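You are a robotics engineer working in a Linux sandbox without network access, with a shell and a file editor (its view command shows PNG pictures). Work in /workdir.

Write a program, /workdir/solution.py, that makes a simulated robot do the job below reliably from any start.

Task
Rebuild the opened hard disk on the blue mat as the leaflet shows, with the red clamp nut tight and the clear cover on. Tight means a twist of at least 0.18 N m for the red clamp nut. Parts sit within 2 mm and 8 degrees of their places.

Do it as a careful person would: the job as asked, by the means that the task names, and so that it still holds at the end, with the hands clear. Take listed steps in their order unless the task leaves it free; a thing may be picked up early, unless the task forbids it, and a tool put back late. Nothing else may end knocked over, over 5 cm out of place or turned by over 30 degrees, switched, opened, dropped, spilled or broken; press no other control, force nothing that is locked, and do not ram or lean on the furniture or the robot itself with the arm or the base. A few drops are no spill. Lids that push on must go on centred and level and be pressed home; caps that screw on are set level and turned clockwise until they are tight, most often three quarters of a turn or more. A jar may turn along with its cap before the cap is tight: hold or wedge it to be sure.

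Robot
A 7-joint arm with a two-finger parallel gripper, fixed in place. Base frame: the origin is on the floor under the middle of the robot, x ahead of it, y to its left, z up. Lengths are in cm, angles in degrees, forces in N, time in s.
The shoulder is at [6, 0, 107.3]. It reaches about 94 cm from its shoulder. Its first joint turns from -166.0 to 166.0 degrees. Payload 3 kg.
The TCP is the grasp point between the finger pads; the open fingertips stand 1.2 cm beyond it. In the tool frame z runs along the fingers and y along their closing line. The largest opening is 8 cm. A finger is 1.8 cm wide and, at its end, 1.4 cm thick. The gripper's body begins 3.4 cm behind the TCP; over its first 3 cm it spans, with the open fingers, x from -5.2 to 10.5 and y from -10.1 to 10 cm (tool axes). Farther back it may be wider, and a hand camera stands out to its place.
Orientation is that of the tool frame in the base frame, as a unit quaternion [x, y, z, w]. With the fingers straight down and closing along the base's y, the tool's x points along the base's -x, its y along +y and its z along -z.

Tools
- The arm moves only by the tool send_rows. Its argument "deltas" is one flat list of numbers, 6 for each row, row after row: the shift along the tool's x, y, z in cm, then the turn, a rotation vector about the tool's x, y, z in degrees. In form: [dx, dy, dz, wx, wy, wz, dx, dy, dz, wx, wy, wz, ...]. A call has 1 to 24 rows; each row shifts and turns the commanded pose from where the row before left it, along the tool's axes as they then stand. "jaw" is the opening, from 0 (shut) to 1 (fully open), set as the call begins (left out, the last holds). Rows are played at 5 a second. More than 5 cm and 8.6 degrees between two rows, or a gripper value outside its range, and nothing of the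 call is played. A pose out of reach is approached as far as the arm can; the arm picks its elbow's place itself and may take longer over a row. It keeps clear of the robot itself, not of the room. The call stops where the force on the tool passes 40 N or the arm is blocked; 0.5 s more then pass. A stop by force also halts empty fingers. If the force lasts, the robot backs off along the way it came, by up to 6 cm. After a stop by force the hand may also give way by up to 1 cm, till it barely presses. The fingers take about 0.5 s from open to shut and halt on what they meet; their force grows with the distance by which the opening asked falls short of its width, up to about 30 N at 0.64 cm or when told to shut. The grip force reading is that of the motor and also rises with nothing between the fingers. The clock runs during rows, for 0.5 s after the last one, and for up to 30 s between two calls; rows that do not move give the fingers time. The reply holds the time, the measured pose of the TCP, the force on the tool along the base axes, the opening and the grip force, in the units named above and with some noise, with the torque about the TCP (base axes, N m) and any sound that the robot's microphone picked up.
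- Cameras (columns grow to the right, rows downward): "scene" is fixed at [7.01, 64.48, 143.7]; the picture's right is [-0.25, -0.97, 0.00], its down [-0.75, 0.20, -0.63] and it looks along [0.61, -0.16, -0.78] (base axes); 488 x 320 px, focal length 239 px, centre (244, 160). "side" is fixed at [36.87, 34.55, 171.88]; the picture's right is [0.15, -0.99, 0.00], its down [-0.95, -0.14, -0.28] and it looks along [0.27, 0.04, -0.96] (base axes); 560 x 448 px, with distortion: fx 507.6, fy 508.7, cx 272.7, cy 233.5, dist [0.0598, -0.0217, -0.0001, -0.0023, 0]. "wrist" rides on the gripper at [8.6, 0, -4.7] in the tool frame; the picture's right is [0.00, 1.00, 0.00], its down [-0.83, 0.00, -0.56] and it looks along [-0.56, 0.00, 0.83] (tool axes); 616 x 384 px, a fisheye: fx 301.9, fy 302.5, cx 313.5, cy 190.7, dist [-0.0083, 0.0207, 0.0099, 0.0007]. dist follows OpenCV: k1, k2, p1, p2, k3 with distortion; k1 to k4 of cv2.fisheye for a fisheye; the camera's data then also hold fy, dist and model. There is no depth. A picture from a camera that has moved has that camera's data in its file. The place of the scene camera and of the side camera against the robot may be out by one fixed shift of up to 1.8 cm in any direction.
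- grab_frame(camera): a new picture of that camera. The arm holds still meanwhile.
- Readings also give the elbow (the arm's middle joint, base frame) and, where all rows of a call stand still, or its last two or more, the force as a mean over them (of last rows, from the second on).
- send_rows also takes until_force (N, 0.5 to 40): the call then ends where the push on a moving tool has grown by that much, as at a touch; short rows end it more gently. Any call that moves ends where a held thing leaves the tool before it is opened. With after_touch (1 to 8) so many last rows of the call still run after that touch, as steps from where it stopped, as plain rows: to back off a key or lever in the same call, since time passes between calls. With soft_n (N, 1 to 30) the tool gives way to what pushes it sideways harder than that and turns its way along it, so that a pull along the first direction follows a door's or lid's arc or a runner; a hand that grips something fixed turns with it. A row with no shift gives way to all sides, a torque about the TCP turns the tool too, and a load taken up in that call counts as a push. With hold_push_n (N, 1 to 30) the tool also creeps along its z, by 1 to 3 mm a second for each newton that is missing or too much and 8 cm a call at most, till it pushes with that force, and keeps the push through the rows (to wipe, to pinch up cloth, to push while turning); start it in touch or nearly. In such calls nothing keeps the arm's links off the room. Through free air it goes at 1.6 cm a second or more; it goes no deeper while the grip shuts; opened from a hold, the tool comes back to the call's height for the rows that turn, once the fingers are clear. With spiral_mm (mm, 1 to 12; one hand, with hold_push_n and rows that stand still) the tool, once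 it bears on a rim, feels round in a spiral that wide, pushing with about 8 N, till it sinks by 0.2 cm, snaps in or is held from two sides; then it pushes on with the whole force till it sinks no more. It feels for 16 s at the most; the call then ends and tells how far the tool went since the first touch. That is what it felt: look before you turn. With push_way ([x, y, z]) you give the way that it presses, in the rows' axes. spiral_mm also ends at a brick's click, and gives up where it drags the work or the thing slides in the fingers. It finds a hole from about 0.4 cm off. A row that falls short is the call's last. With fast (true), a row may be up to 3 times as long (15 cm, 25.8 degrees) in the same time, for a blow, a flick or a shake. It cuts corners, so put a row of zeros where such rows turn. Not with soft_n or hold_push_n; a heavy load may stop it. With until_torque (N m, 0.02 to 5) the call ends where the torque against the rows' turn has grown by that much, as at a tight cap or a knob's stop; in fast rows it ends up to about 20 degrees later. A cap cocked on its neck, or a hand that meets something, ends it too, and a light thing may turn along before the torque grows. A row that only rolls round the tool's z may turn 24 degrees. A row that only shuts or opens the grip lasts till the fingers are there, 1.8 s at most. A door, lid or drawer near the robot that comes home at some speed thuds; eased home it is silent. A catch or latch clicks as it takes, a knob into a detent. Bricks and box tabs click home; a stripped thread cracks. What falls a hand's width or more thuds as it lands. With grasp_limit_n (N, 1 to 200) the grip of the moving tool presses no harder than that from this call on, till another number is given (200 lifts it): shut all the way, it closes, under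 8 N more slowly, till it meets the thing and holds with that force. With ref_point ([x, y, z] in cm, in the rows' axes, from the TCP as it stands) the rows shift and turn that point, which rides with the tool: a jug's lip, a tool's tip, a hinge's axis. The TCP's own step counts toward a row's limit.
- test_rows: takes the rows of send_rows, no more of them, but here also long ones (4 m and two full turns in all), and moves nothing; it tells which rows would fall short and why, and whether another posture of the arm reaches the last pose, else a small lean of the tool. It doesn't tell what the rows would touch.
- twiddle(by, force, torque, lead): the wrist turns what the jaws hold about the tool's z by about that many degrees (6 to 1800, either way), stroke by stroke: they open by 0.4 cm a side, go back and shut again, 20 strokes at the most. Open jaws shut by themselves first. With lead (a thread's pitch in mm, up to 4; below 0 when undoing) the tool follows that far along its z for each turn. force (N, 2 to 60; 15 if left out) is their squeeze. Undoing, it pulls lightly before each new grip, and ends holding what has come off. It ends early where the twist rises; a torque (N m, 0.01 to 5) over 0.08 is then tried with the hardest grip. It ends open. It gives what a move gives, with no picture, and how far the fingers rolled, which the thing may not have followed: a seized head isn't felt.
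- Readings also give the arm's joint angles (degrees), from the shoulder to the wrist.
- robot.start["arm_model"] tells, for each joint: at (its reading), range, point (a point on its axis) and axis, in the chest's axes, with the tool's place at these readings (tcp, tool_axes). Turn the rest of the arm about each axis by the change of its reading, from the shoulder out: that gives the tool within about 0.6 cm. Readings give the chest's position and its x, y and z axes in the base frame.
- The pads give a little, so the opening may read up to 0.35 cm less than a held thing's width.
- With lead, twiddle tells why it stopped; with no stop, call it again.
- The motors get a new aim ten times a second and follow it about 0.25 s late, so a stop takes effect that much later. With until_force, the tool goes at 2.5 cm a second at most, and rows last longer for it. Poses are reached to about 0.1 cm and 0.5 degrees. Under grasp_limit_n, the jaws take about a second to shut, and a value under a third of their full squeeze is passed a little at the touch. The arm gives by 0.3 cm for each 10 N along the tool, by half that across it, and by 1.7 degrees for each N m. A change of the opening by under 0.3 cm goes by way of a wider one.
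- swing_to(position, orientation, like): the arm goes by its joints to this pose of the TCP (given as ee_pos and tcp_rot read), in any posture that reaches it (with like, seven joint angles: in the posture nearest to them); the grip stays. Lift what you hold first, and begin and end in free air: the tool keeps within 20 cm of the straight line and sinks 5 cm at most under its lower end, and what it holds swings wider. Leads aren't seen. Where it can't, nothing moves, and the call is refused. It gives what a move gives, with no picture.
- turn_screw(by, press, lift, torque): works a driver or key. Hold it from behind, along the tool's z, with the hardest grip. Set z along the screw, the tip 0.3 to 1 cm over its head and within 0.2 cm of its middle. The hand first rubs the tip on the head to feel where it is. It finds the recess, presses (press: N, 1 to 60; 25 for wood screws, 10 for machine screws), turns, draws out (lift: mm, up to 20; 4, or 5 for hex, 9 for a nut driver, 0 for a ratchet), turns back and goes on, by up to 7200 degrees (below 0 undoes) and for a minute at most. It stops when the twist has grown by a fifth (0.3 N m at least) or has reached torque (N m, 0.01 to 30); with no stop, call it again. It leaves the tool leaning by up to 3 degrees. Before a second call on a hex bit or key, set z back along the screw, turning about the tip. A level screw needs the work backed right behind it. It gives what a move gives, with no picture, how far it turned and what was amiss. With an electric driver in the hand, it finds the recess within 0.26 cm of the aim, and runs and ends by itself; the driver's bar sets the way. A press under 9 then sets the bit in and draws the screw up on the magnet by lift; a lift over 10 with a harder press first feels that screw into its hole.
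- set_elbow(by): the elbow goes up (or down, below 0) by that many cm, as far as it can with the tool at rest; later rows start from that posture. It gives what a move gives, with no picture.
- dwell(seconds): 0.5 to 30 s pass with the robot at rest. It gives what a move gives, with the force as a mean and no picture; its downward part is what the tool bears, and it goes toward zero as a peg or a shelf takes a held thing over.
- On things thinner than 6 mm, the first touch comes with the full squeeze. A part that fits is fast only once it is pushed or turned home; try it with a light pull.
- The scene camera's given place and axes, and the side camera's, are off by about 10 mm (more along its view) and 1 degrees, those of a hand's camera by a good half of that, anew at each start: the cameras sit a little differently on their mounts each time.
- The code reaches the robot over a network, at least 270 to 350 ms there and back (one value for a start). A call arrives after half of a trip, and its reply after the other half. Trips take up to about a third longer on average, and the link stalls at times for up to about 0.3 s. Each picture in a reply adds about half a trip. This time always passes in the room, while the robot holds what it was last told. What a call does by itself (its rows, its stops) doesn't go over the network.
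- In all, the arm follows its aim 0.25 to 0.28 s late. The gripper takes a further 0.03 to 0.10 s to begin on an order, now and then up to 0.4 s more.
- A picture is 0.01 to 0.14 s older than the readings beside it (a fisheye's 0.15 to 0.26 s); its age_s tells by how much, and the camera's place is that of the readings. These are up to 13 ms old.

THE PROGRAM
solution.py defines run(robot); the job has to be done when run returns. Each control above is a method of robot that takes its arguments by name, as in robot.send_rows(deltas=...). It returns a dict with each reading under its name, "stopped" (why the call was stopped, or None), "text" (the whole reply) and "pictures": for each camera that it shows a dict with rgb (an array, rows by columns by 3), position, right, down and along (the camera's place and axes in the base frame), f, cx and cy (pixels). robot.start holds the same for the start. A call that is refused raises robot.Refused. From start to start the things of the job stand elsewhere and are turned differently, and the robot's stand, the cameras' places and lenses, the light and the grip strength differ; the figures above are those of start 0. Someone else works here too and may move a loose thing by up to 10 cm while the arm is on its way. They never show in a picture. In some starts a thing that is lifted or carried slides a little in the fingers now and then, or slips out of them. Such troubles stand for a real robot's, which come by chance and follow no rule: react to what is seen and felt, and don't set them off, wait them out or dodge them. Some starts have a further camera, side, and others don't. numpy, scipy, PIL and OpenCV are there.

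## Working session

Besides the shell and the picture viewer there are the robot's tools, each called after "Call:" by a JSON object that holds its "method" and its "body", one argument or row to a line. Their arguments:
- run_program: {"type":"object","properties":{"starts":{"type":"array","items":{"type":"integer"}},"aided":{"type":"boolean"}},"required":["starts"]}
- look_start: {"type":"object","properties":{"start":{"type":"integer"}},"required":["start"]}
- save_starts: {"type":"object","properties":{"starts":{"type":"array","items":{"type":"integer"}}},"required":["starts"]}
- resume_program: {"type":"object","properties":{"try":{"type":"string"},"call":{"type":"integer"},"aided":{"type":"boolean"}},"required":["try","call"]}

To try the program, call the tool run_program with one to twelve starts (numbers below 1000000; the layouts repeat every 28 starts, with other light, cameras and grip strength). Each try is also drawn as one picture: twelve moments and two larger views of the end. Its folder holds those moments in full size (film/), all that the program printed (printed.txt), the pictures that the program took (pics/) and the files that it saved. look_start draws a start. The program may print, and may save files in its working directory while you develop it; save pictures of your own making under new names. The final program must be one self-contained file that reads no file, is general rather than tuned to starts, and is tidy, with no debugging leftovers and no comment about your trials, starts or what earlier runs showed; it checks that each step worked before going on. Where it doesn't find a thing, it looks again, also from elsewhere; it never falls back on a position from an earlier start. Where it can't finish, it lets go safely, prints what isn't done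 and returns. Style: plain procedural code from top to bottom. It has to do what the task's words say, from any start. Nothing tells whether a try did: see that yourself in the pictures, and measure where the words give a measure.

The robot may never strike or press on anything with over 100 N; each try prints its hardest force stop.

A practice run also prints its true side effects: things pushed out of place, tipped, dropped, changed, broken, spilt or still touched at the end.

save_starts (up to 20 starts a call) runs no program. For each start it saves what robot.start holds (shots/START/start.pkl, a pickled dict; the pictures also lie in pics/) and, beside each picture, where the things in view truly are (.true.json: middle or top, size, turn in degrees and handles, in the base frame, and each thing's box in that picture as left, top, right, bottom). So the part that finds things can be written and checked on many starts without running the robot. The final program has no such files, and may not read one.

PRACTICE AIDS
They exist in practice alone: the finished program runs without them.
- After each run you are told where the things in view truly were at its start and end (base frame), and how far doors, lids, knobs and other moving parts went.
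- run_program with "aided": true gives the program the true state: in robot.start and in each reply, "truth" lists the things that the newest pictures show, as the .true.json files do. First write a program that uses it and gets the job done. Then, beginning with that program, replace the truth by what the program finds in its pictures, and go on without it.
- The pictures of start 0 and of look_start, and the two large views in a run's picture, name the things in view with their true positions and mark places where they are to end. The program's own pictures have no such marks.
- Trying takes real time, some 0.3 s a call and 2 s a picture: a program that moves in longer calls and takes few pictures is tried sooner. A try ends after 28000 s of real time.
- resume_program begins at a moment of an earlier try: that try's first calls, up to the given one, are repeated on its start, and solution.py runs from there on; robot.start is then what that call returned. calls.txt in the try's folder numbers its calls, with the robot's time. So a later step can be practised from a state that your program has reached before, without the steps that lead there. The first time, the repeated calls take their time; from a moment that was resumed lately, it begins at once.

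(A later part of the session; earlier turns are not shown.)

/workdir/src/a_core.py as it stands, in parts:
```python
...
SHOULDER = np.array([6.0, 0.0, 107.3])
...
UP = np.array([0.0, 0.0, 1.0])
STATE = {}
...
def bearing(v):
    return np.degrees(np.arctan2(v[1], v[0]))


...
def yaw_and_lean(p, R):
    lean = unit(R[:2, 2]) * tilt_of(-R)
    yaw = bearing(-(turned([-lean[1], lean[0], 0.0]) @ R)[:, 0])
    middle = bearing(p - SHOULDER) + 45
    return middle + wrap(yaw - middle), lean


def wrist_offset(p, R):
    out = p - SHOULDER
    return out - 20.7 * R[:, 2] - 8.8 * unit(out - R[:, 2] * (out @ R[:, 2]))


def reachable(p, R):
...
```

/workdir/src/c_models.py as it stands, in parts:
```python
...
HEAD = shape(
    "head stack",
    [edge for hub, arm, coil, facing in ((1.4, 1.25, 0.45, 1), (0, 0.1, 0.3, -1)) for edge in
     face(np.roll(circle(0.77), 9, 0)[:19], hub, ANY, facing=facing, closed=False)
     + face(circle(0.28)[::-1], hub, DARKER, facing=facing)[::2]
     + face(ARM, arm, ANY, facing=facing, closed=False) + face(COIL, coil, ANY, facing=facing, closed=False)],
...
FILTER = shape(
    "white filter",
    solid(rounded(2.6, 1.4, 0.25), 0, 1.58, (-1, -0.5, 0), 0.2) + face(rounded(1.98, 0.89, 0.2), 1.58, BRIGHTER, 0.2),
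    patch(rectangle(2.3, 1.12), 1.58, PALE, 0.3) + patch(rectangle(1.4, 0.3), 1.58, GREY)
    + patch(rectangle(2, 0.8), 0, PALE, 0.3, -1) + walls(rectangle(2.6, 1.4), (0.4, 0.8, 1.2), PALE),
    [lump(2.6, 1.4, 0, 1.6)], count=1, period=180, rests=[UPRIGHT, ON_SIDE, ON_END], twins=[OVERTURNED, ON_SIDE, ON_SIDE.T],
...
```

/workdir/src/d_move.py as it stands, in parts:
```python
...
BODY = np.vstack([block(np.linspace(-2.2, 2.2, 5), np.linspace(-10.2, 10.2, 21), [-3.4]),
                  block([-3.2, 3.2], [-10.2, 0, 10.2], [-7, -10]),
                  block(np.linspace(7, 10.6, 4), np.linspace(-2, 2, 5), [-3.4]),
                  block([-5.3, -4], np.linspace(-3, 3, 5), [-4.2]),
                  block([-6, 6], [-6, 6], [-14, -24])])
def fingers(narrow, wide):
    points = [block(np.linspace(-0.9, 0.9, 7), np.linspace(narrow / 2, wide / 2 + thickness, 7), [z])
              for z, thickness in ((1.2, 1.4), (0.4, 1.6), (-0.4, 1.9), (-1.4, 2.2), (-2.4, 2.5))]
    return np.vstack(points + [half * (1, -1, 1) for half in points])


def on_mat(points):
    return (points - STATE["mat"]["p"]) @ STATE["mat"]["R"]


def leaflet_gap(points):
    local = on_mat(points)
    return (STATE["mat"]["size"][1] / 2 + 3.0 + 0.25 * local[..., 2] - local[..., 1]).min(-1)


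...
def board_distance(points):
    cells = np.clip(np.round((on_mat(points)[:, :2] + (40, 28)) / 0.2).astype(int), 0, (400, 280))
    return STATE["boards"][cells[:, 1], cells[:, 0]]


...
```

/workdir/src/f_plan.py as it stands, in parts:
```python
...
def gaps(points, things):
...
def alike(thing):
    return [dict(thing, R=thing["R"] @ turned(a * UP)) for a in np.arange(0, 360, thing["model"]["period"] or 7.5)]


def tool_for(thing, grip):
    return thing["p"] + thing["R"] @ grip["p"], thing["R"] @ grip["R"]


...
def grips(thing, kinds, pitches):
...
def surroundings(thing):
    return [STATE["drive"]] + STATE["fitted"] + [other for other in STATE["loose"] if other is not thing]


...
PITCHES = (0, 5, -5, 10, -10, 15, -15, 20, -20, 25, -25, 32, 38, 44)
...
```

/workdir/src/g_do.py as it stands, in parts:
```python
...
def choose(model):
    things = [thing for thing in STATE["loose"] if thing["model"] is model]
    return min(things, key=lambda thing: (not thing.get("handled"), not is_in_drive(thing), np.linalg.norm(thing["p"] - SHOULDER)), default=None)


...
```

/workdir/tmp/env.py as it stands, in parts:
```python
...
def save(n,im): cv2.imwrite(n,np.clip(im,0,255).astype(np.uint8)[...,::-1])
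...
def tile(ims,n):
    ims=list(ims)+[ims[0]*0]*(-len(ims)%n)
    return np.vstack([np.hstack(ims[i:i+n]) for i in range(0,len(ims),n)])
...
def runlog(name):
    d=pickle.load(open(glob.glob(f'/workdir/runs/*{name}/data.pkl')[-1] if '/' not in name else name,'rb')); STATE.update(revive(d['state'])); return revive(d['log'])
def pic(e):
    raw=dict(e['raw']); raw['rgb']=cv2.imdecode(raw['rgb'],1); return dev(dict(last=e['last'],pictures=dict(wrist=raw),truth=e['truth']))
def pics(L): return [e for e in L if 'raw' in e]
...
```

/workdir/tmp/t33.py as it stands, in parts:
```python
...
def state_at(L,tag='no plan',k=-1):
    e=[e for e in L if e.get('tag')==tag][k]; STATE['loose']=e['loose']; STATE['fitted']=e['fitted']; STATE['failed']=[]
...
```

```bash
cd /workdir; cat > tmp/t44.py <<'E'
exec(open('/workdir/tmp/t33.py').read().split("if __name__")[0])
def why(th,gs):
    things=surroundings(th); from collections import Counter; C=Counter()
    for g in gs:
        for pose in alike(th):
            p,R=tool_for(pose,g); body=p+BODY@R.T-0.3*UP; room=gaps(np.vstack([body,p+fingers(g['width'],g['width']+.55)@R.T]),things)
            k=(('unreach' if not reachable(p,R) else ''),('leaflet' if leaflet_gap(body)<0 else ''),('body' if room[:len(body)].min()<0.04 else ''),('fing' if room[len(body):].min()<0.04 else ''),'board' if ((on_mat(body)[:, 2] < 2.4) & (board_distance(body) < 1)).any() else '')
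            C[' '.join(k).split().__str__()]+=1
            if sum(map(bool,k))<=1 and '-v' in sys.argv: print(k,'%.1f'%g['cost'],yaw_and_lean(p,R),'span %.1f'%np.linalg.norm(wrist_offset(p,R)),'leaf %.1f'%leaflet_gap(body),'room %.2f'%room.min())
    print(C)
if __name__=='__main__':
  for run,m in (('025_start186',HEAD),('025_start188',FILTER)):
    L=runlog(run); state_at(L); th=choose(m); print(th['p'],on_mat(th['p']),bearing(th['R'][:,0]),STATE['mat']['size'],STATE['mat']['yaw'],np.linalg.norm((th['p']-SHOULDER)[:2]))
    why(th,grips(th,m['grips']+m['spare'],PITCHES))
  P=pics(L); a=[pic(P[i])['rgb'] for i in (192,197)]; L=runlog('025_start186'); P=pics(L); a+=[pic(P[i])['rgb'] for i in (97,99)]; save('tmp/a.png',tile(a,2))
E
python3 tmp/t44.py
```

```text
[83.59 43.3  75.13] [15.94 18.66  0.  ] 124.43584619802289 [64.70027160644531, 39.59797668457031] 315.0 88.84917524237822
Counter({"['unreach', 'leaflet']": 613, "['unreach', 'leaflet', 'fing']": 347, "['unreach', 'leaflet', 'body', 'fing']": 104, "['unreach', 'leaflet', 'body']": 33, "['unreach', 'body', 'fing']": 9, "['unreach', 'leaflet', 'fing', 'board']": 5, "['unreach']": 3, "['unreach', 'leaflet', 'body', 'fing', 'board']": 2, "['unreach', 'leaflet', 'board']": 2, "['unreach', 'fing']": 1, "['unreach', 'body']": 1})
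[76.5  43.36 75.81] [ 5.93 13.69  0.72] 58.46262786828432 [64.70027160644531, 39.59797668457031] 315.0 82.7692695294311
Counter({"['unreach', 'leaflet', 'body', 'fing', 'board']": 156, "['unreach', 'leaflet', 'fing']": 68, "['unreach', 'body', 'fing', 'board']": 30, "['unreach', 'fing']": 25, "['unreach']": 24, "['unreach', 'leaflet']": 14, "['board']": 6, "['unreach', 'fing', 'board']": 6, "['body', 'board']": 5, "['body', 'fing', 'board']": 1, "['unreach', 'leaflet', 'body', 'fing']": 1})
```

View /workdir/tmp/a.png

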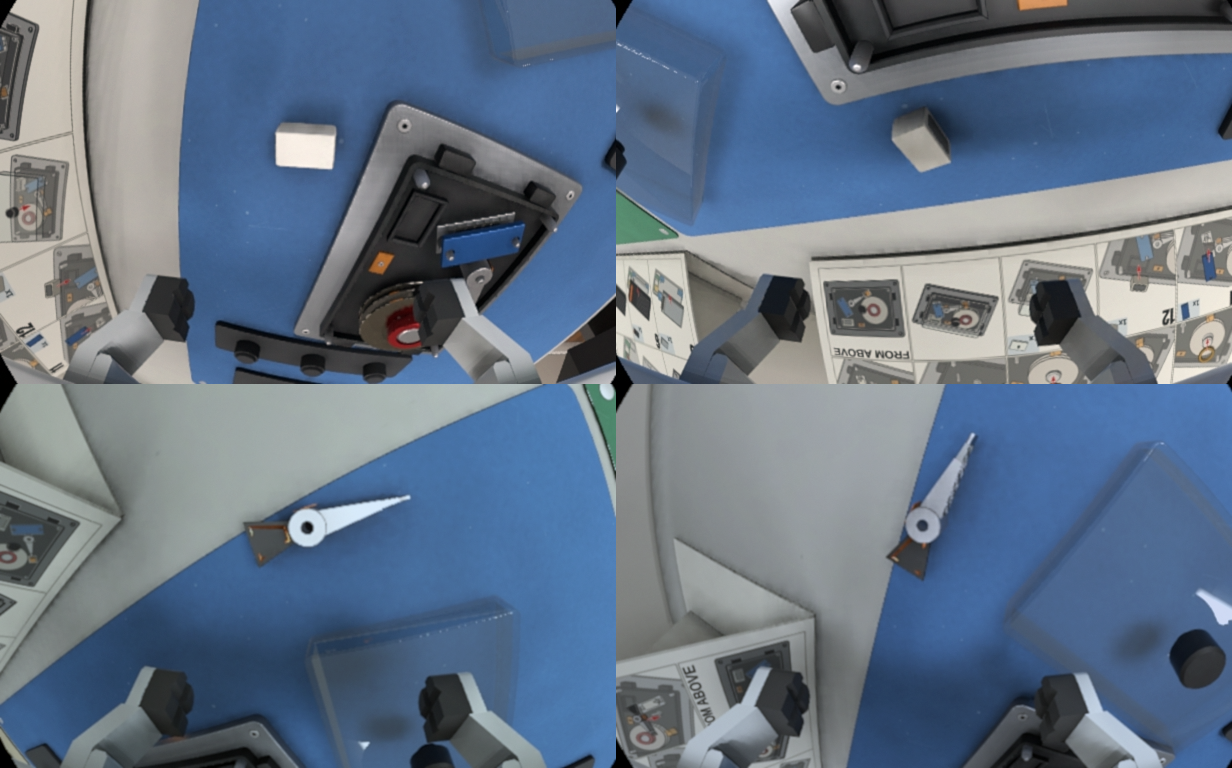

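```bash
cd /workdir; ls; wc -l src/*.py; cat build.sh
```

```text
build.sh
pics
runs
shots
solution.py
src
start0
tmp
  106 src/a_core.py
  237 src/b_see.py
  136 src/c_models.py
  236 src/d_move.py
  102 src/e_find.py
  156 src/f_plan.py
  309 src/g_do.py
   28 src/x_collect.py
   55 src/x_debug.py
   23 src/x_drop.py
   20 src/x_insert.py
   17 src/x_survey.py
 1425 total
#!/bin/sh
cd /workdir; cat src/[a-p]_*.py $1 > solution.py; python3 -c "import ast;ast.parse(open('/workdir/solution.py').read())" && wc -l solution.py
```

```bash
cd /workdir; cat src/a_core.py src/b_see.py src/c_models.py
```

```text
import cv2
import numpy as np
from scipy.ndimage import binary_fill_holes
from scipy.optimize import least_squares
from scipy.spatial.transform import Rotation

SHOULDER = np.array([6.0, 0.0, 107.3])
UPPER_ARM, FOREARM = 32.7, 39.3
MOUNT = np.array([8.58, 0.0, -4.75])
BENCH_HEIGHT = 75.2
UP = np.array([0.0, 0.0, 1.0])
STATE = {}


def unit(v):
    return v / (np.linalg.norm(v, axis=-1, keepdims=True) + 1e-12)


def wrap(angle, period=360.0):
    return (angle + period / 2) % period - period / 2


def heading(angle):
    return np.array([np.cos(np.radians(angle)), np.sin(np.radians(angle)), 0.0])


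def bearing(v):
    return np.degrees(np.arctan2(v[1], v[0]))


def turned(vector):
    return Rotation.from_rotvec(vector, degrees=True).as_matrix()


def tilt_of(R):
    return np.degrees(np.arccos(np.clip(R[2, 2], -1, 1)))


def leans(angles, directions):
    return [np.eye(3)] + [turned(angle * heading(a)) for angle in angles for a in np.arange(directions) * 360 / directions]


def attitude(yaw, lean=(0.0, 0.0)):
    return turned([lean[1], -lean[0], 0.0]) @ turned(yaw * UP) @ np.diag([-1.0, 1.0, -1.0])


def yaw_and_lean(p, R):
    lean = unit(R[:2, 2]) * tilt_of(-R)
    yaw = bearing(-(turned([-lean[1], lean[0], 0.0]) @ R)[:, 0])
    middle = bearing(p - SHOULDER) + 45
    return middle + wrap(yaw - middle), lean


def wrist_offset(p, R):
    out = p - SHOULDER
    return out - 20.7 * R[:, 2] - 8.8 * unit(out - R[:, 2] * (out @ R[:, 2]))


def reachable(p, R):
    yaw, lean = yaw_and_lean(p, R)
    wrist, outward = wrist_offset(p, R), lean @ unit((p - SHOULDER)[:2])
    span = np.linalg.norm(wrist)
    if not 24 < span < 70.4 or abs(yaw - bearing(p - SHOULDER) - 45) > 150:
        return False
    forearm_dip = np.arccos((FOREARM ** 2 + span ** 2 - UPPER_ARM ** 2) / (2 * FOREARM * span)) - np.arcsin(wrist[2] / span)
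    return np.linalg.norm(lean) - 62 < outward < 104 - np.degrees(forearm_dip)


def project(pic, points):
    x, y, z = np.moveaxis((points - pic["at"]) @ pic["axes"], -1, 0)
    r = np.hypot(x, y) + 1e-9
    k = pic["dist"]
    if pic["fisheye"]:
        t = np.arctan2(r, z)
        t2 = t * t
        scale = t * (1 + t2 * (k[0] + t2 * (k[1] + t2 * (k[2] + t2 * k[3])))) / r
    else:
        z = np.maximum(z, 1e-3)
        t2 = np.minimum((r / z) ** 2, 2)
        scale = (1 + t2 * (k[0] + t2 * k[1])) / z
    return np.stack([x * scale, y * scale], -1) * pic["f"] + pic["centre"]


def picture(raw):
    axes = Rotation.from_matrix(np.array([raw["right"], raw["down"], raw["along"]]).T).as_matrix()
    dist = raw.get("dist")
    return dict(rgb=raw["rgb"], at=np.array(raw["position"], float), axes=axes,
                f=np.array([raw["f"], raw.get("fy", raw["f"])]), centre=np.array([raw["cx"], raw["cy"]]),
                dist=np.zeros(4) if dist is None else np.array(dist), fisheye=raw.get("model") == "fisheye")


def sample(image, uv, method=cv2.INTER_LINEAR):
    if not uv.size:
        return np.zeros(uv.shape[:-1] + image.shape[2:], image.dtype)
    values = cv2.remap(image, uv.reshape(len(uv), -1, 2).astype(np.float32), None, method)
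    return values.reshape(uv.shape[:-1] + image.shape[2:])


def plane(centre, yaw, width, depth, cell):
    u, v = np.meshgrid(np.arange(-width / 2, width / 2 + 1e-6, cell), np.arange(-depth / 2, depth / 2 + 1e-6, cell))
    return np.asarray(centre) + u[..., None] * heading(yaw) + v[..., None] * heading(yaw + 90)


def is_blue(rgb):
    level = np.log(rgb + 8.0)
    return (level[..., 2] - level[..., 0] > 0.35) & (level[..., 2] - level[..., 1] > 0.12) & (rgb[..., 2] > 40)


BLUE, DARK, PALE, GREY, AMBER, RED, LINES = range(7)
BRIGHTER, DARKER, WARMER, COLDER, ANY = (0.6, 0.6, 0.6), (-0.6, -0.6, -0.6), (1, 0, -1), (-1, 0, 1), (0, 0, 0)


def above(value, limit, width):
    return np.clip((value - limit) / width + 0.5, 0, 1)


def colour_maps(rgb):
    r, g, b = np.moveaxis(np.log(rgb + 10), -1, 0)
    neutral = above(0.3, np.abs(r - b - 0.05), 0.2) * above(0.25, np.abs(r - g), 0.15)
    light = (r + g) / 2
    return np.dstack([above(b - r, 0.35, 0.2) * above(b - g, 0.15, 0.1),
                      above(0.45, np.abs(r - b), 0.2) * above(4.55, light, 0.3),
                      neutral * above(light, 4.75, 0.4),
                      neutral,
                      above(g - b, 0.22, 0.2) * above(r - b, 0.33, 0.2) * above(0.85, r - g, 0.2) * above(r - g, -0.1, 0.1),
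                      above(0.25, g - b, 0.2) * above(r - g, 0.5, 0.3)])


def mounted(view, error):
    at, axes = view["given"]
    return dict(view, at=at + axes @ error[:3], axes=axes @ turned(error[3:]), error=error)


def develop(raw, p, R, gap):
    view = picture(raw)
    view = mounted(dict(view, given=(view["at"], view["axes"]), tool=(p, R)), STATE["camera error"])
    rgb = raw["rgb"].astype(np.float32)
    blue = is_blue(rgb)
    if blue.sum() > 4000:
        STATE["gain"] = np.float32([70, 102, 145]) / np.median(rgb[blue], 0)
    view["rgb"] = rgb * STATE["gain"]
    view["clear"] = np.zeros(blue.shape, np.float32)
    view["clear"][4:-4, 4:-4] = rgb.max(2)[4:-4, 4:-4] > 0
    for side in (1, -1):
        corners = np.array([(x, side * (gap / 2 + y), z) for x in (-1.0, 1.0) for y, z in
                            ((0, 1.3), (1.6, 1.3), (2.4, -1), (2.4, -4), (0, -4))])
        cv2.fillConvexPoly(view["clear"], cv2.convexHull(project(view, p + corners @ R.T).astype(np.int32)), 0)
    view["colours"] = colour_maps(cv2.GaussianBlur(view["rgb"], (0, 0), 0.6))
    return view


def circle(radius, x=0.0, y=0.0):
    count = 24 if radius < 2 else 48
    return np.array([(x, y) + radius * heading(a)[:2] for a in np.arange(count) * 360 / count])


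def rectangle(length, width, x=0.0, y=0.0):
    return np.array([(1, -1), (1, 1), (-1, 1), (-1, -1)]) * (length / 2, width / 2) + (x, y)


def rounded(length, width, bevel):
    return np.vstack([rectangle(length, width - 1.2 * bevel), rectangle(length - 1.2 * bevel, width)])[[0, 1, 5, 6, 2, 3, 7, 4]]


def border(corners, spacing, closed=True):
    for a, b in list(zip(corners, np.roll(corners, -1, 0)))[:len(corners) - (not closed)]:
        count = max(1, int(np.linalg.norm(b - a) / spacing))
        along = np.r_[unit(b - a), 0]
        for t in (np.arange(count) + 0.5) / count:
            yield np.r_[a + (0.05 + 0.9 * t) * (b - a), 0], along, np.cross(along, UP)


def face(corners, z, outside, spacing=0.25, facing=1, closed=True):
    return [(p + z * UP, along, facing * UP, 0 * UP, out, outside) for p, along, out in border(corners, spacing, closed)]


def solid(corners, foot, top, outside, spacing=0.25):
    edges = [(p + z * UP, along, cap, out, cap + out, outside)
             for z, cap in ((top, UP), (foot, -UP)) for p, along, out in border(corners, spacing)]
    sides = [out for _, _, out in border(corners, np.inf)]
    for i, corner in enumerate(corners):
        for z in np.arange(foot + 0.2, top - 0.15, spacing):
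            edges.append((np.r_[corner, z], UP, sides[i], sides[i - 1], sides[i] + sides[i - 1], outside))
    return edges


def swung(edges, R, shift=(0, 0, 0)):
    return [(R @ edge[0] + shift, *(R @ v for v in edge[1:5]), edge[5]) for edge in edges]


def patch(corners, z, colour, spacing=0.5, facing=1):
    return [np.r_[p + z * UP, facing * UP, colour] for p, _, _ in border(corners, spacing)]


def walls(corners, levels, colour, spacing=0.4):
    return [np.r_[p + z * UP, out, colour] for p, _, out in border(corners, spacing) for z in levels]


def upper_zones(model, R):
    return model["zones"][model["zones"][:, 3:6] @ R[2] > 0.55]


def visible_edges(edges, p, R, view):
    to_camera = unit((view["at"] - p) @ R - edges[:, 0])
    first, second = (edges[:, 2] * to_camera).sum(1), (edges[:, 3] * to_camera).sum(1)
    edges = edges[np.where(edges[:, 3].any(1), (first > 0) != (second > 0), first > 0.4)]
    return edges[sample(view["clear"], project(view, p + edges[:, 0] @ R.T)) > 0.9]


def edge_hits(edges, p, R, view, reach):
    points = p + edges[:, 0] @ R.T
    uv = project(view, points)
    across = unit(project(view, points + 0.01 * edges[:, 1] @ R.T) - uv)[:, ::-1] * (1, -1)
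    across *= np.sign(((project(view, points + 0.01 * edges[:, 4] @ R.T) - uv) * across).sum(1))[:, None]
    steps = np.arange(-round(2 * reach) - 2, round(2 * reach) + 3) / 2
    profile = sample(view["rgb"], uv[:, None] + steps[:, None] * across[:, None], cv2.INTER_CUBIC)
    change = profile[:, 2:] - profile[:, :-2]
    strength = np.where(edges[:, 5].any(1)[:, None], (change * edges[:, 5, None]).sum(2), np.linalg.norm(change, axis=2))
    left, middle, right = strength[:, :-2], strength[:, 1:-1], strength[:, 2:]
    steps = steps[2:-2]
    peaks = np.sqrt(np.maximum(middle, 0)) * (middle >= left) * (middle >= right) * np.exp(-0.7 * (steps / reach) ** 2)
    best = np.arange(len(uv)), peaks.argmax(1)
    offset = steps[best[1]] + 0.25 * (left - right)[best] / np.minimum((left - 2 * middle + right)[best], -1e-6)
    weight = np.where(peaks[best] > 0, np.clip((middle[best] - 2) / 10, 0, 1), 0)
    return uv + np.clip(offset, -reach, reach)[:, None] * across, across, weight, np.abs(offset)


def fit(model, p, R, views, slack, reaches, axes=np.eye(3)):
    slack = np.array(slack, float)
    x = np.zeros(len(slack))

    def placed(x):
        change = x * slack
        seen = [mounted(view, view["error"] + change[6:]) for view in views] if len(x) > 6 else views
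        return p + axes @ change[:3], turned(axes @ change[3:6]) @ R, seen

    def misfit(x, hits, scale):
        p1, R1, seen = placed(x)
        error = np.concatenate([w * ((project(view, p1 + points @ R1.T) - uv) * across).sum(1)
                                for view, (points, uv, across, w, _) in zip(seen, hits)])
        return np.r_[np.sign(error) * scale * np.sqrt(np.log1p((error / scale) ** 2)), x]

    for reach in reaches:
        p1, R1, seen = placed(x)
        shown = [visible_edges(model["edges"], p1, R1, view) for view in seen]
        hits = [(edges[:, 0], *edge_hits(edges, p1, R1, view, reach)) for edges, view in zip(shown, seen)]
        x = least_squares(misfit, x, args=(hits, reach / 3), method="lm", xtol=1e-4, ftol=1e-4).x
    support = np.concatenate([w * (offset < 0.8) for _, _, _, w, offset in hits])
    p1, R1, seen = placed(x)
    return dict(model=model, p=p1, R=R1, change=x * slack, support=support.sum() / (len(support) + 3),
                surplus=(support - 0.4).sum(), colour=colour_match(model, p1, R1, seen))


def colour_match(model, p, R, views):
    zones = upper_zones(model, R)
    total, count = 0.0, 1e-6
    for view in views:
        uv = project(view, p + zones[:, :3] @ R.T)
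        shown = sample(view["clear"], uv) * (zones[:, 3:6] @ ((view["at"] - p) @ R) > 0)
        total += shown @ sample(view["colours"], uv)[np.arange(len(zones)), zones[:, 6].astype(int)]
        count += shown.sum()
    return total / count


def evidence(views, centre, yaw, width, depth, heights, cell):
    grid = plane(centre, yaw, width, depth, cell)
    channels = np.zeros((LINES + 8, len(heights)) + grid.shape[:2], np.float32)
    directions = np.float32([heading(a)[:2] for a in range(0, 360, 45)]).T
    for level, z in enumerate(heights):
        grid[..., 2] = z
        layer = np.zeros(grid.shape[:2] + (LINES + 2,), np.float32)
        total = np.full(grid.shape[:2], 1e-9, np.float32)
        for view in views:
            uv = project(view, grid)
            ray = view["at"] - grid
            weight = np.float32(sample(view["clear"], uv) * (ray[..., 2] / (ray * ray).sum(2)) ** 2)
            if weight.any():
                light = cv2.GaussianBlur(np.log(sample(view["rgb"], uv) + 20), (0, 0), 0.8)
                gx, gy = cv2.Sobel(light, -1, 1, 0, scale=0.125), cv2.Sobel(light, -1, 0, 1, scale=0.125)
                xx, xy, yy = (gx * gx).sum(2), (gx * gy).sum(2), (gy * gy).sum(2)
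                layer[..., :LINES] += sample(view["colours"], uv) * weight[..., None]
                layer[..., LINES:] += np.dstack([yy - xx, -2 * xy]) * (weight / (xx + yy + 0.004))[..., None]
                total += weight
        channels[:, level] = np.moveaxis(np.dstack([layer[..., :LINES], layer[..., LINES:] @ directions]), -1, 0) / total
    return dict(channels=channels, grid=grid, yaw=yaw, heights=heights, cell=cell)


def lowest(model, R):
    return (model["hull"] @ R[2]).min()


def footing(model, R):
    return np.r_[R[:2, 2] * model["height"] / 2, lowest(model, R)]


def cues(model, R):
    edges, zones = model["edges"], upper_zones(model, R)
    edges = edges[((edges[:, 2:4] @ R[2]).max(1) > 0.55) & (np.abs(edges[:, 1] @ R[2]) < 0.7)]
    lines = LINES + np.round(bearing(R @ edges[:, 1].T) / 22.5) % 8
    if min(len(edges), len(zones)) < 4:
        return
    for points, kinds, groups in ((edges[:, 0], lines, edges[:, 0, 2] > 2.5), (zones[:, :3], zones[:, 6], zones[:, 6])):
        for group in set(groups):
            members, share = np.flatnonzero(groups == group), 1 / len(set(groups))
            members = members[np.linspace(0, len(members) - 1, min(len(members), int(60 * share))).astype(int)]
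            yield points[members] @ R.T - footing(model, R), kinds[members], share


def mean_of_windows(channels, corners, size):
    total = np.zeros(size, np.float32)
    for kind, *corner in corners.astype(int).tolist():
        window = channels[kind][tuple(slice(max(i, 0), max(i + n, 0)) for i, n in zip(corner, size))]
        total[tuple(slice(max(-i, 0), max(-i, 0) + n) for i, n in zip(corner, window.shape))] += window
    return np.maximum(total, 0) / len(corners)


def search(model, space, turns, levels, count, trim=0.0):
    heights, cell = space["heights"], space["cell"]
    pitch, trim = (heights[1] - heights[0], cell, cell), int(trim / cell)
    first, last = np.searchsorted(heights, levels)
    grid = space["grid"][trim:-trim or None, trim:-trim or None, :2]
    size = (last - first,) + grid.shape[:2]
    best, which = np.full(size, -1, np.float32), np.zeros(size, int)
    for index, R in enumerate(turns):
        matches = [mean_of_windows(space["channels"], np.c_[kinds, np.round(points[:, ::-1] / pitch) + (first, trim, trim)], size)
                   ** np.float32(share) for points, kinds, share in cues(model, turned(-space["yaw"] * UP) @ R)]
        score = np.prod(matches or [0], 0, np.float32)
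        which[score > best] = index
        best = np.maximum(best, score)
    found = []
    for _ in range(count):
        z, y, x = np.unravel_index(best.argmax(), size)
        R = turns[which[z, y, x]]
        found.append(dict(model=model, p=np.r_[grid[y, x], heights[first + z]] - footing(model, R), R=R, score=float(best[z, y, x])))
        best[:, np.linalg.norm(grid - grid[y, x], axis=2) < model["radius"]] = -1
    return found


def shape(name, edges, zones, lumps, **facts):
    hull = np.array([np.r_[corner + (x, y), z + side * height] for x, y, z, a, b, height, radius, _ in lumps for side in (1, -1)
                     for corner in (circle(radius)[::2] if radius else rectangle(2 * a, 2 * b))])
    return dict(name=name, edges=np.array(edges, float), zones=np.array(zones, float), lumps=np.array(lumps), hull=hull,
                radius=np.linalg.norm(hull[:, :2], axis=1).max(), height=hull[:, 2].max(), **facts)


def lump(length, width, foot, top, x=0.0, y=0.0, yaw=0.0):
    return np.array([x, y, (foot + top) / 2, length / 2, width / 2, (top - foot) / 2, 0, yaw])


def post(radius, foot, top, x=0.0, y=0.0):
    return np.array([x, y, (foot + top) / 2, radius, radius, (top - foot) / 2, radius, 0])


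def across(axis, width, height, depths=(0.6, 0.4, 0.2, 0.0), aside=0.0, along=0.0):
    return height * UP + aside * heading(axis - 90) + along * heading(axis), heading(axis), width, depths


def endwise(height, depths=(0.4, 0.2, 0.0, -0.2)):
    return height / 2 * UP, UP, height, depths


def long_sides(foot, top):
    rims = face(rectangle(4.6, top - foot), 1.0, ANY, 0.4)
    return [edge for R in (ON_SIDE, ON_SIDE.T) for edge in swung(rims, R, (0, 0, (foot + top) / 2))]


HUB, PIVOT, YOKES, RAMP_POCKET, FILTER_POCKET = (-2.81, 0.2), (2.605, -1.4), (4.47, -0.41), (-1.595, -3.64), (4.21, 3.31)
UPRIGHT, OVERTURNED = np.eye(3), turned([180, 0, 0])
ON_SIDE, ON_END = turned([90, 0, 0]), turned([0, 90, 0])
ROLLS = [turned([0, pitch, 0]) @ turned([roll, 0, 0]) for pitch in (0, 18, -18) for roll in np.arange(0, 360, 22.5)]
HALF_TURNS = [UPRIGHT, OVERTURNED, turned([0, 180, 0]), turned([0, 0, 180])]
SIGNS = [(1, 1), (1, -1), (-1, 1), (-1, -1)]

DRIVE = shape(
    "drive",
    [edge for edge in solid(rectangle(18.57, 13.35), 0.0, 0.77, COLDER, 0.6) if edge[2][2] > 0]
    + solid(rectangle(14.7, 10.2), 0.8, 1.68, BRIGHTER, 0.6)
    + face(rectangle(1.58, 0.89, 0.8, 3.81), 1.23, COLDER)
    + face(circle(1.55, *HUB), 1.53, DARKER),
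    patch(rectangle(17.4, 11.9), 0.77, GREY, 2.5) + patch(rectangle(11, 6), 1.1, DARK, 2)
    + patch(rectangle(1, 0.4, 0.8, 3.81), 1.23, AMBER, 0.3) + patch(rectangle(0.8, 0.8, *HUB), 3.43, PALE, 0.3),
    [lump(18.6, 13.4, 0, 0.8), lump(14.7, 10.2, 0, 1.1), post(0.97, 0, 3.45, *HUB), post(1.55, 0, 1.5, *HUB),
     post(0.25, 0, 3.0, *PIVOT), post(0.19, 0, 2.85, 3.575, 1.27), post(0.19, 0, 2.85, 5.365, -2.09),
     lump(1.8, 1.4, 0, 1.4, *RAMP_POCKET, 28), lump(3.1, 1.9, 0, 1.4, *FILTER_POCKET), lump(1.6, 0.9, 0, 1.2, 0.8, 3.81)]
    + [lump(14.7, 0.2, 0, 1.7, 0, 5 * side) for side in (1, -1)] + [lump(0.2, 10.2, 0, 1.7, 7.25 * side) for side in (1, -1)]
    + [post(0.33, 0, 2.4, 6.73 * u, 4.46 * v) for u, v in SIGNS] + [lump(1, 2, 0, 1.6, 7.9 * u, 3 * v) for u, v in SIGNS])

SLOT = np.array([(-1.45, 0.38), (-1.15, 0.18), (-0.35, 0.18), (-0.35, -0.18), (-1.15, -0.18), (-1.45, -0.38)])
RAMP = shape(
    "orange ramp",
    [edge for edge in solid(rectangle(1.4, 1.0), 0, 1.5, COLDER, 0.15) if edge[0][0] < 0.69 or edge[0][2] < 1.5]
    + face(np.array([(0.19, -0.35), (0.19, 0.35)]), 1.5, DARKER, 0.06, closed=False)
    + swung(face(SLOT, 0.7, DARKER, 0.15, closed=False), ON_END),
    patch(rectangle(0.5, 0.6, -0.3), 1.5, AMBER, 0.2) + patch(rectangle(1.0, 0.6), 0, AMBER, 0.3, -1)
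    + walls(rectangle(1.4, 1.0), (0.3, 0.7, 1.1), AMBER, 0.3),
    [lump(1.4, 1.0, 0, 1.5)], count=1, period=360, rests=[UPRIGHT, ON_SIDE], doubt=0.5,
    twins=HALF_TURNS[1:] + [ON_END @ turn for turn in HALF_TURNS], tumbles=(70, 64),
    grips=[across(90, 1.0, 1.15)], spare=[across(90, 1.0, 0.75), across(0, 1.4, 0.75), endwise(1.5)]
    + [across(angle, width, height, (0.0, -0.2), x) for angle, width in ((90, 1.0), (0, 1.4)) for height in (0.4, 1.1) for x in (0.5, -0.5)])

PLATTER = shape(
    "platter",
    face(circle(3.25), 0.13, ANY) + face(circle(1.0), 0.13, ANY),
    patch(circle(2.3), 0.13, GREY),
    [post(3.25, 0, 0.13)], count=3, period=0, rests=leans([12, 25, 40, 60, 90], 16), tumbles=(60, 45),
    grips=[across(0, 6.5, 0.065, (0.55, 0.35, 0.2, 0.0))], spare=[across(0, 6.5, 0.065, (0.2, 0.0), 0.6)])

SPACER = shape(
    "spacer ring",
    solid(circle(1.45), 0, 0.4, COLDER) + face(circle(1.0)[::-1], 0.4, COLDER),
    patch(circle(1.22), 0.4, AMBER) + walls(circle(1.45), [0.2], AMBER),
    [post(1.45, 0, 0.4)], count=2, doubt=0.28, period=0, rests=leans([12, 25, 40, 60, 90], 16), tumbles=(60, 45),
    grips=[across(0, 2.9, 0.2, (0.3, 0.15))], spare=[across(0, 2.9, 0.3, (0.2, 0.1), x) for x in (0, 0.6)])

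NUT = shape(
    "red clamp nut",
    solid(circle(1.5), 0, 0.75, COLDER) + face(circle(0.99)[::-1], 0.75, COLDER),
    patch(circle(1.22), 0.75, RED) + walls(circle(1.5), [0.4], RED),
    [post(1.5, 0, 0.75)], count=1, period=0, rests=leans([12, 25, 40, 60, 90], 16), tumbles=(60, 45),
    grips=[across(0, 3.0, 0.4, (0.4, 0.28))], spare=[across(0, 3.0, 0.55, (0.3, 0.1), x) for x in (0, 0.6)])

SILVER_YOKE = shape(
    "silver yoke",
    face(rectangle(4.6, 2.0), 0.25, ANY) + face(rectangle(4.6, 2.0), 0, ANY, facing=-1) + long_sides(0, 0.25)
    + [edge for x in (1.9, -1.9) for edge in face(circle(0.39, x), 1.0, ANY)[::2] + face(circle(0.22, x)[::-1], 1.0, DARKER)[::3]
       + face(circle(0.22, x)[::-1], 0, DARKER, facing=-1)[::3]],
    patch(rectangle(4.2, 1.7), 0.25, PALE) + patch(rectangle(2, 0.6), 0.4, GREY, 0.22) + patch(rectangle(3.0, 1.4), 0, GREY, facing=-1)
    + walls(rectangle(4.6, 2.0), [0.12], PALE),
    [lump(4.6, 2.0, 0, 0.45), post(0.39, 0, 1.0, 1.9), post(0.39, 0, 1.0, -1.9)],
    count=1, period=180, rests=ROLLS, twins=[OVERTURNED], doubt=0.44, tumbles=(110, 104),
    grips=[across(0, 4.6, 0.15, (0.25, 0.1, 0.0))], spare=[across(90, 2.0, 0.12, aside=x) for x in (0, 1.0, 1.9)]
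    + [across(0, 4.6, 0.12, (0.1, -0.3), 0.7), endwise(0.45, (0.0, -0.4))])

BLUE_YOKE = shape(
    "blue yoke",
    face(rectangle(4.6, 2.0), 0.55, ANY) + face(rectangle(4.6, 2.0), 0.3, ANY, facing=-1) + long_sides(0.3, 0.55)
    + [edge for x in (1.9, -1.9) for z, facing in ((0.55, 1), (0.3, -1)) for edge in face(circle(0.25, x)[::-1], z, DARKER, facing=facing)[::3]],
    patch(rectangle(4.2, 1.6), 0.55, BLUE) + patch(rectangle(2, 0.6), 0.55, BLUE)
    + patch(rectangle(4.2, 1.8), 0.3, BLUE, facing=-1) + patch(rectangle(1.6, 0.5), 0, GREY, facing=-1)
    + walls(rectangle(4.6, 2.0), [0.42], BLUE),
    [lump(4.6, 2.0, 0, 0.55)], count=1, period=180, rests=ROLLS, twins=[OVERTURNED], tumbles=(110, 104),
    grips=[across(0, 4.6, 0.4, (0.35, 0.2))], spare=[across(90, 2.0, 0.38, aside=x) for x in (0, 1.0, 1.9)]
    + [across(0, 4.6, 0.42, (0.1, -0.3), 0.7), endwise(0.55, (0.0, -0.4))])

ARM = np.array([(-0.7, 0.55), (-3.1, 0.22), (-4.4, 0.06), (-4.4, -0.06), (-3.1, -0.22), (-0.7, -0.55)])
COIL = np.array([(0.9, -0.5), (2.84, -1.14), (2.84, 1.14), (0.9, 0.5)])
HEAD = shape(
    "head stack",
    [edge for hub, arm, coil, facing in ((1.4, 1.25, 0.45, 1), (0, 0.1, 0.3, -1)) for edge in
     face(np.roll(circle(0.77), 9, 0)[:19], hub, ANY, facing=facing, closed=False)
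     + face(circle(0.28)[::-1], hub, DARKER, facing=facing)[::2]
     + face(ARM, arm, ANY, facing=facing, closed=False) + face(COIL, coil, ANY, facing=facing, closed=False)],
    [zone for z, low, facing in ((1.35, 0.45, 1), (0.05, 0.3, -1)) for zone in
     patch(circle(0.52)[::3], z, PALE, facing=facing) + patch(rectangle(2, 0.2, -1.8), z, PALE, facing=facing)
     + patch(rectangle(0.1, 0.1), z, DARK, facing=facing) + patch(rectangle(0.8, 0.4, 1.9), low, DARK, 0.3, facing)],
    [post(0.77, 0, 1.4), lump(2.0, 0.9, 0.1, 1.25, -1.5), lump(2.0, 0.4, 0.1, 1.25, -3.45), lump(1.0, 1.5, 0.3, 0.45, 1.35),
     lump(1.0, 2.28, 0.3, 0.45, 2.34)],
    count=1, period=360, rests=[slope @ side for slope in leans([20], 6) for side in (UPRIGHT, OVERTURNED)], twins=[OVERTURNED],
    tumbles=(112, 106), grips=[across(90, 1.55, 1.0, (0.45, 0.25))],
    spare=[across(angle, 1.55, height, (0.4, 0.2), x) for x in (0, 0.5, -0.5) for angle in (90, 72, 108) for height in (0.9, 0.4)]
    + [across(0, 7.25, 0.4, (0.3, 0.15), along=-0.8)])

FILTER = shape(
    "white filter",
    solid(rounded(2.6, 1.4, 0.25), 0, 1.58, (-1, -0.5, 0), 0.2) + face(rounded(1.98, 0.89, 0.2), 1.58, BRIGHTER, 0.2),
    patch(rectangle(2.3, 1.12), 1.58, PALE, 0.3) + patch(rectangle(1.4, 0.3), 1.58, GREY)
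    + patch(rectangle(2, 0.8), 0, PALE, 0.3, -1) + walls(rectangle(2.6, 1.4), (0.4, 0.8, 1.2), PALE),
    [lump(2.6, 1.4, 0, 1.6)], count=1, period=180, rests=[UPRIGHT, ON_SIDE, ON_END], twins=[OVERTURNED, ON_SIDE, ON_SIDE.T],
    tumbles=(70, 64), grips=[across(0, 2.6, 1.2), across(90, 1.4, 1.2)], spare=[across(0, 2.6, 0.8), across(90, 1.4, 0.8), endwise(1.6)]
    + [across(90, 1.4, height, (0.2, 0.0), 1.0) for height in (0.4, 1.2)])

COVER = shape(
    "clear cover",
    solid(rectangle(14.7, 10.2), 0, 2.15, COLDER, 0.9) + solid(circle(1.09), 2.8, 4.12, BRIGHTER),
    patch(circle(0.8)[::2], 4.12, DARK) + patch(rectangle(0.3, 0.3), 4.12, DARK) + patch(circle(0.6)[::2], 4.12, GREY),
    [lump(14.7, 10.2, 0, 2.25), post(1.1, 2.2, 4.25)], count=1, period=180, rests=leans([7, 14], 4), doubt=0.22,
    tumbles=(), grips=[across(angle, 2.2, 3.6, (0.7, 0.45)) for angle in range(0, 180, 15)], spare=[])

PARTS = [RAMP, PLATTER, SPACER, NUT, SILVER_YOKE, HEAD, BLUE_YOKE, FILTER, COVER]
```

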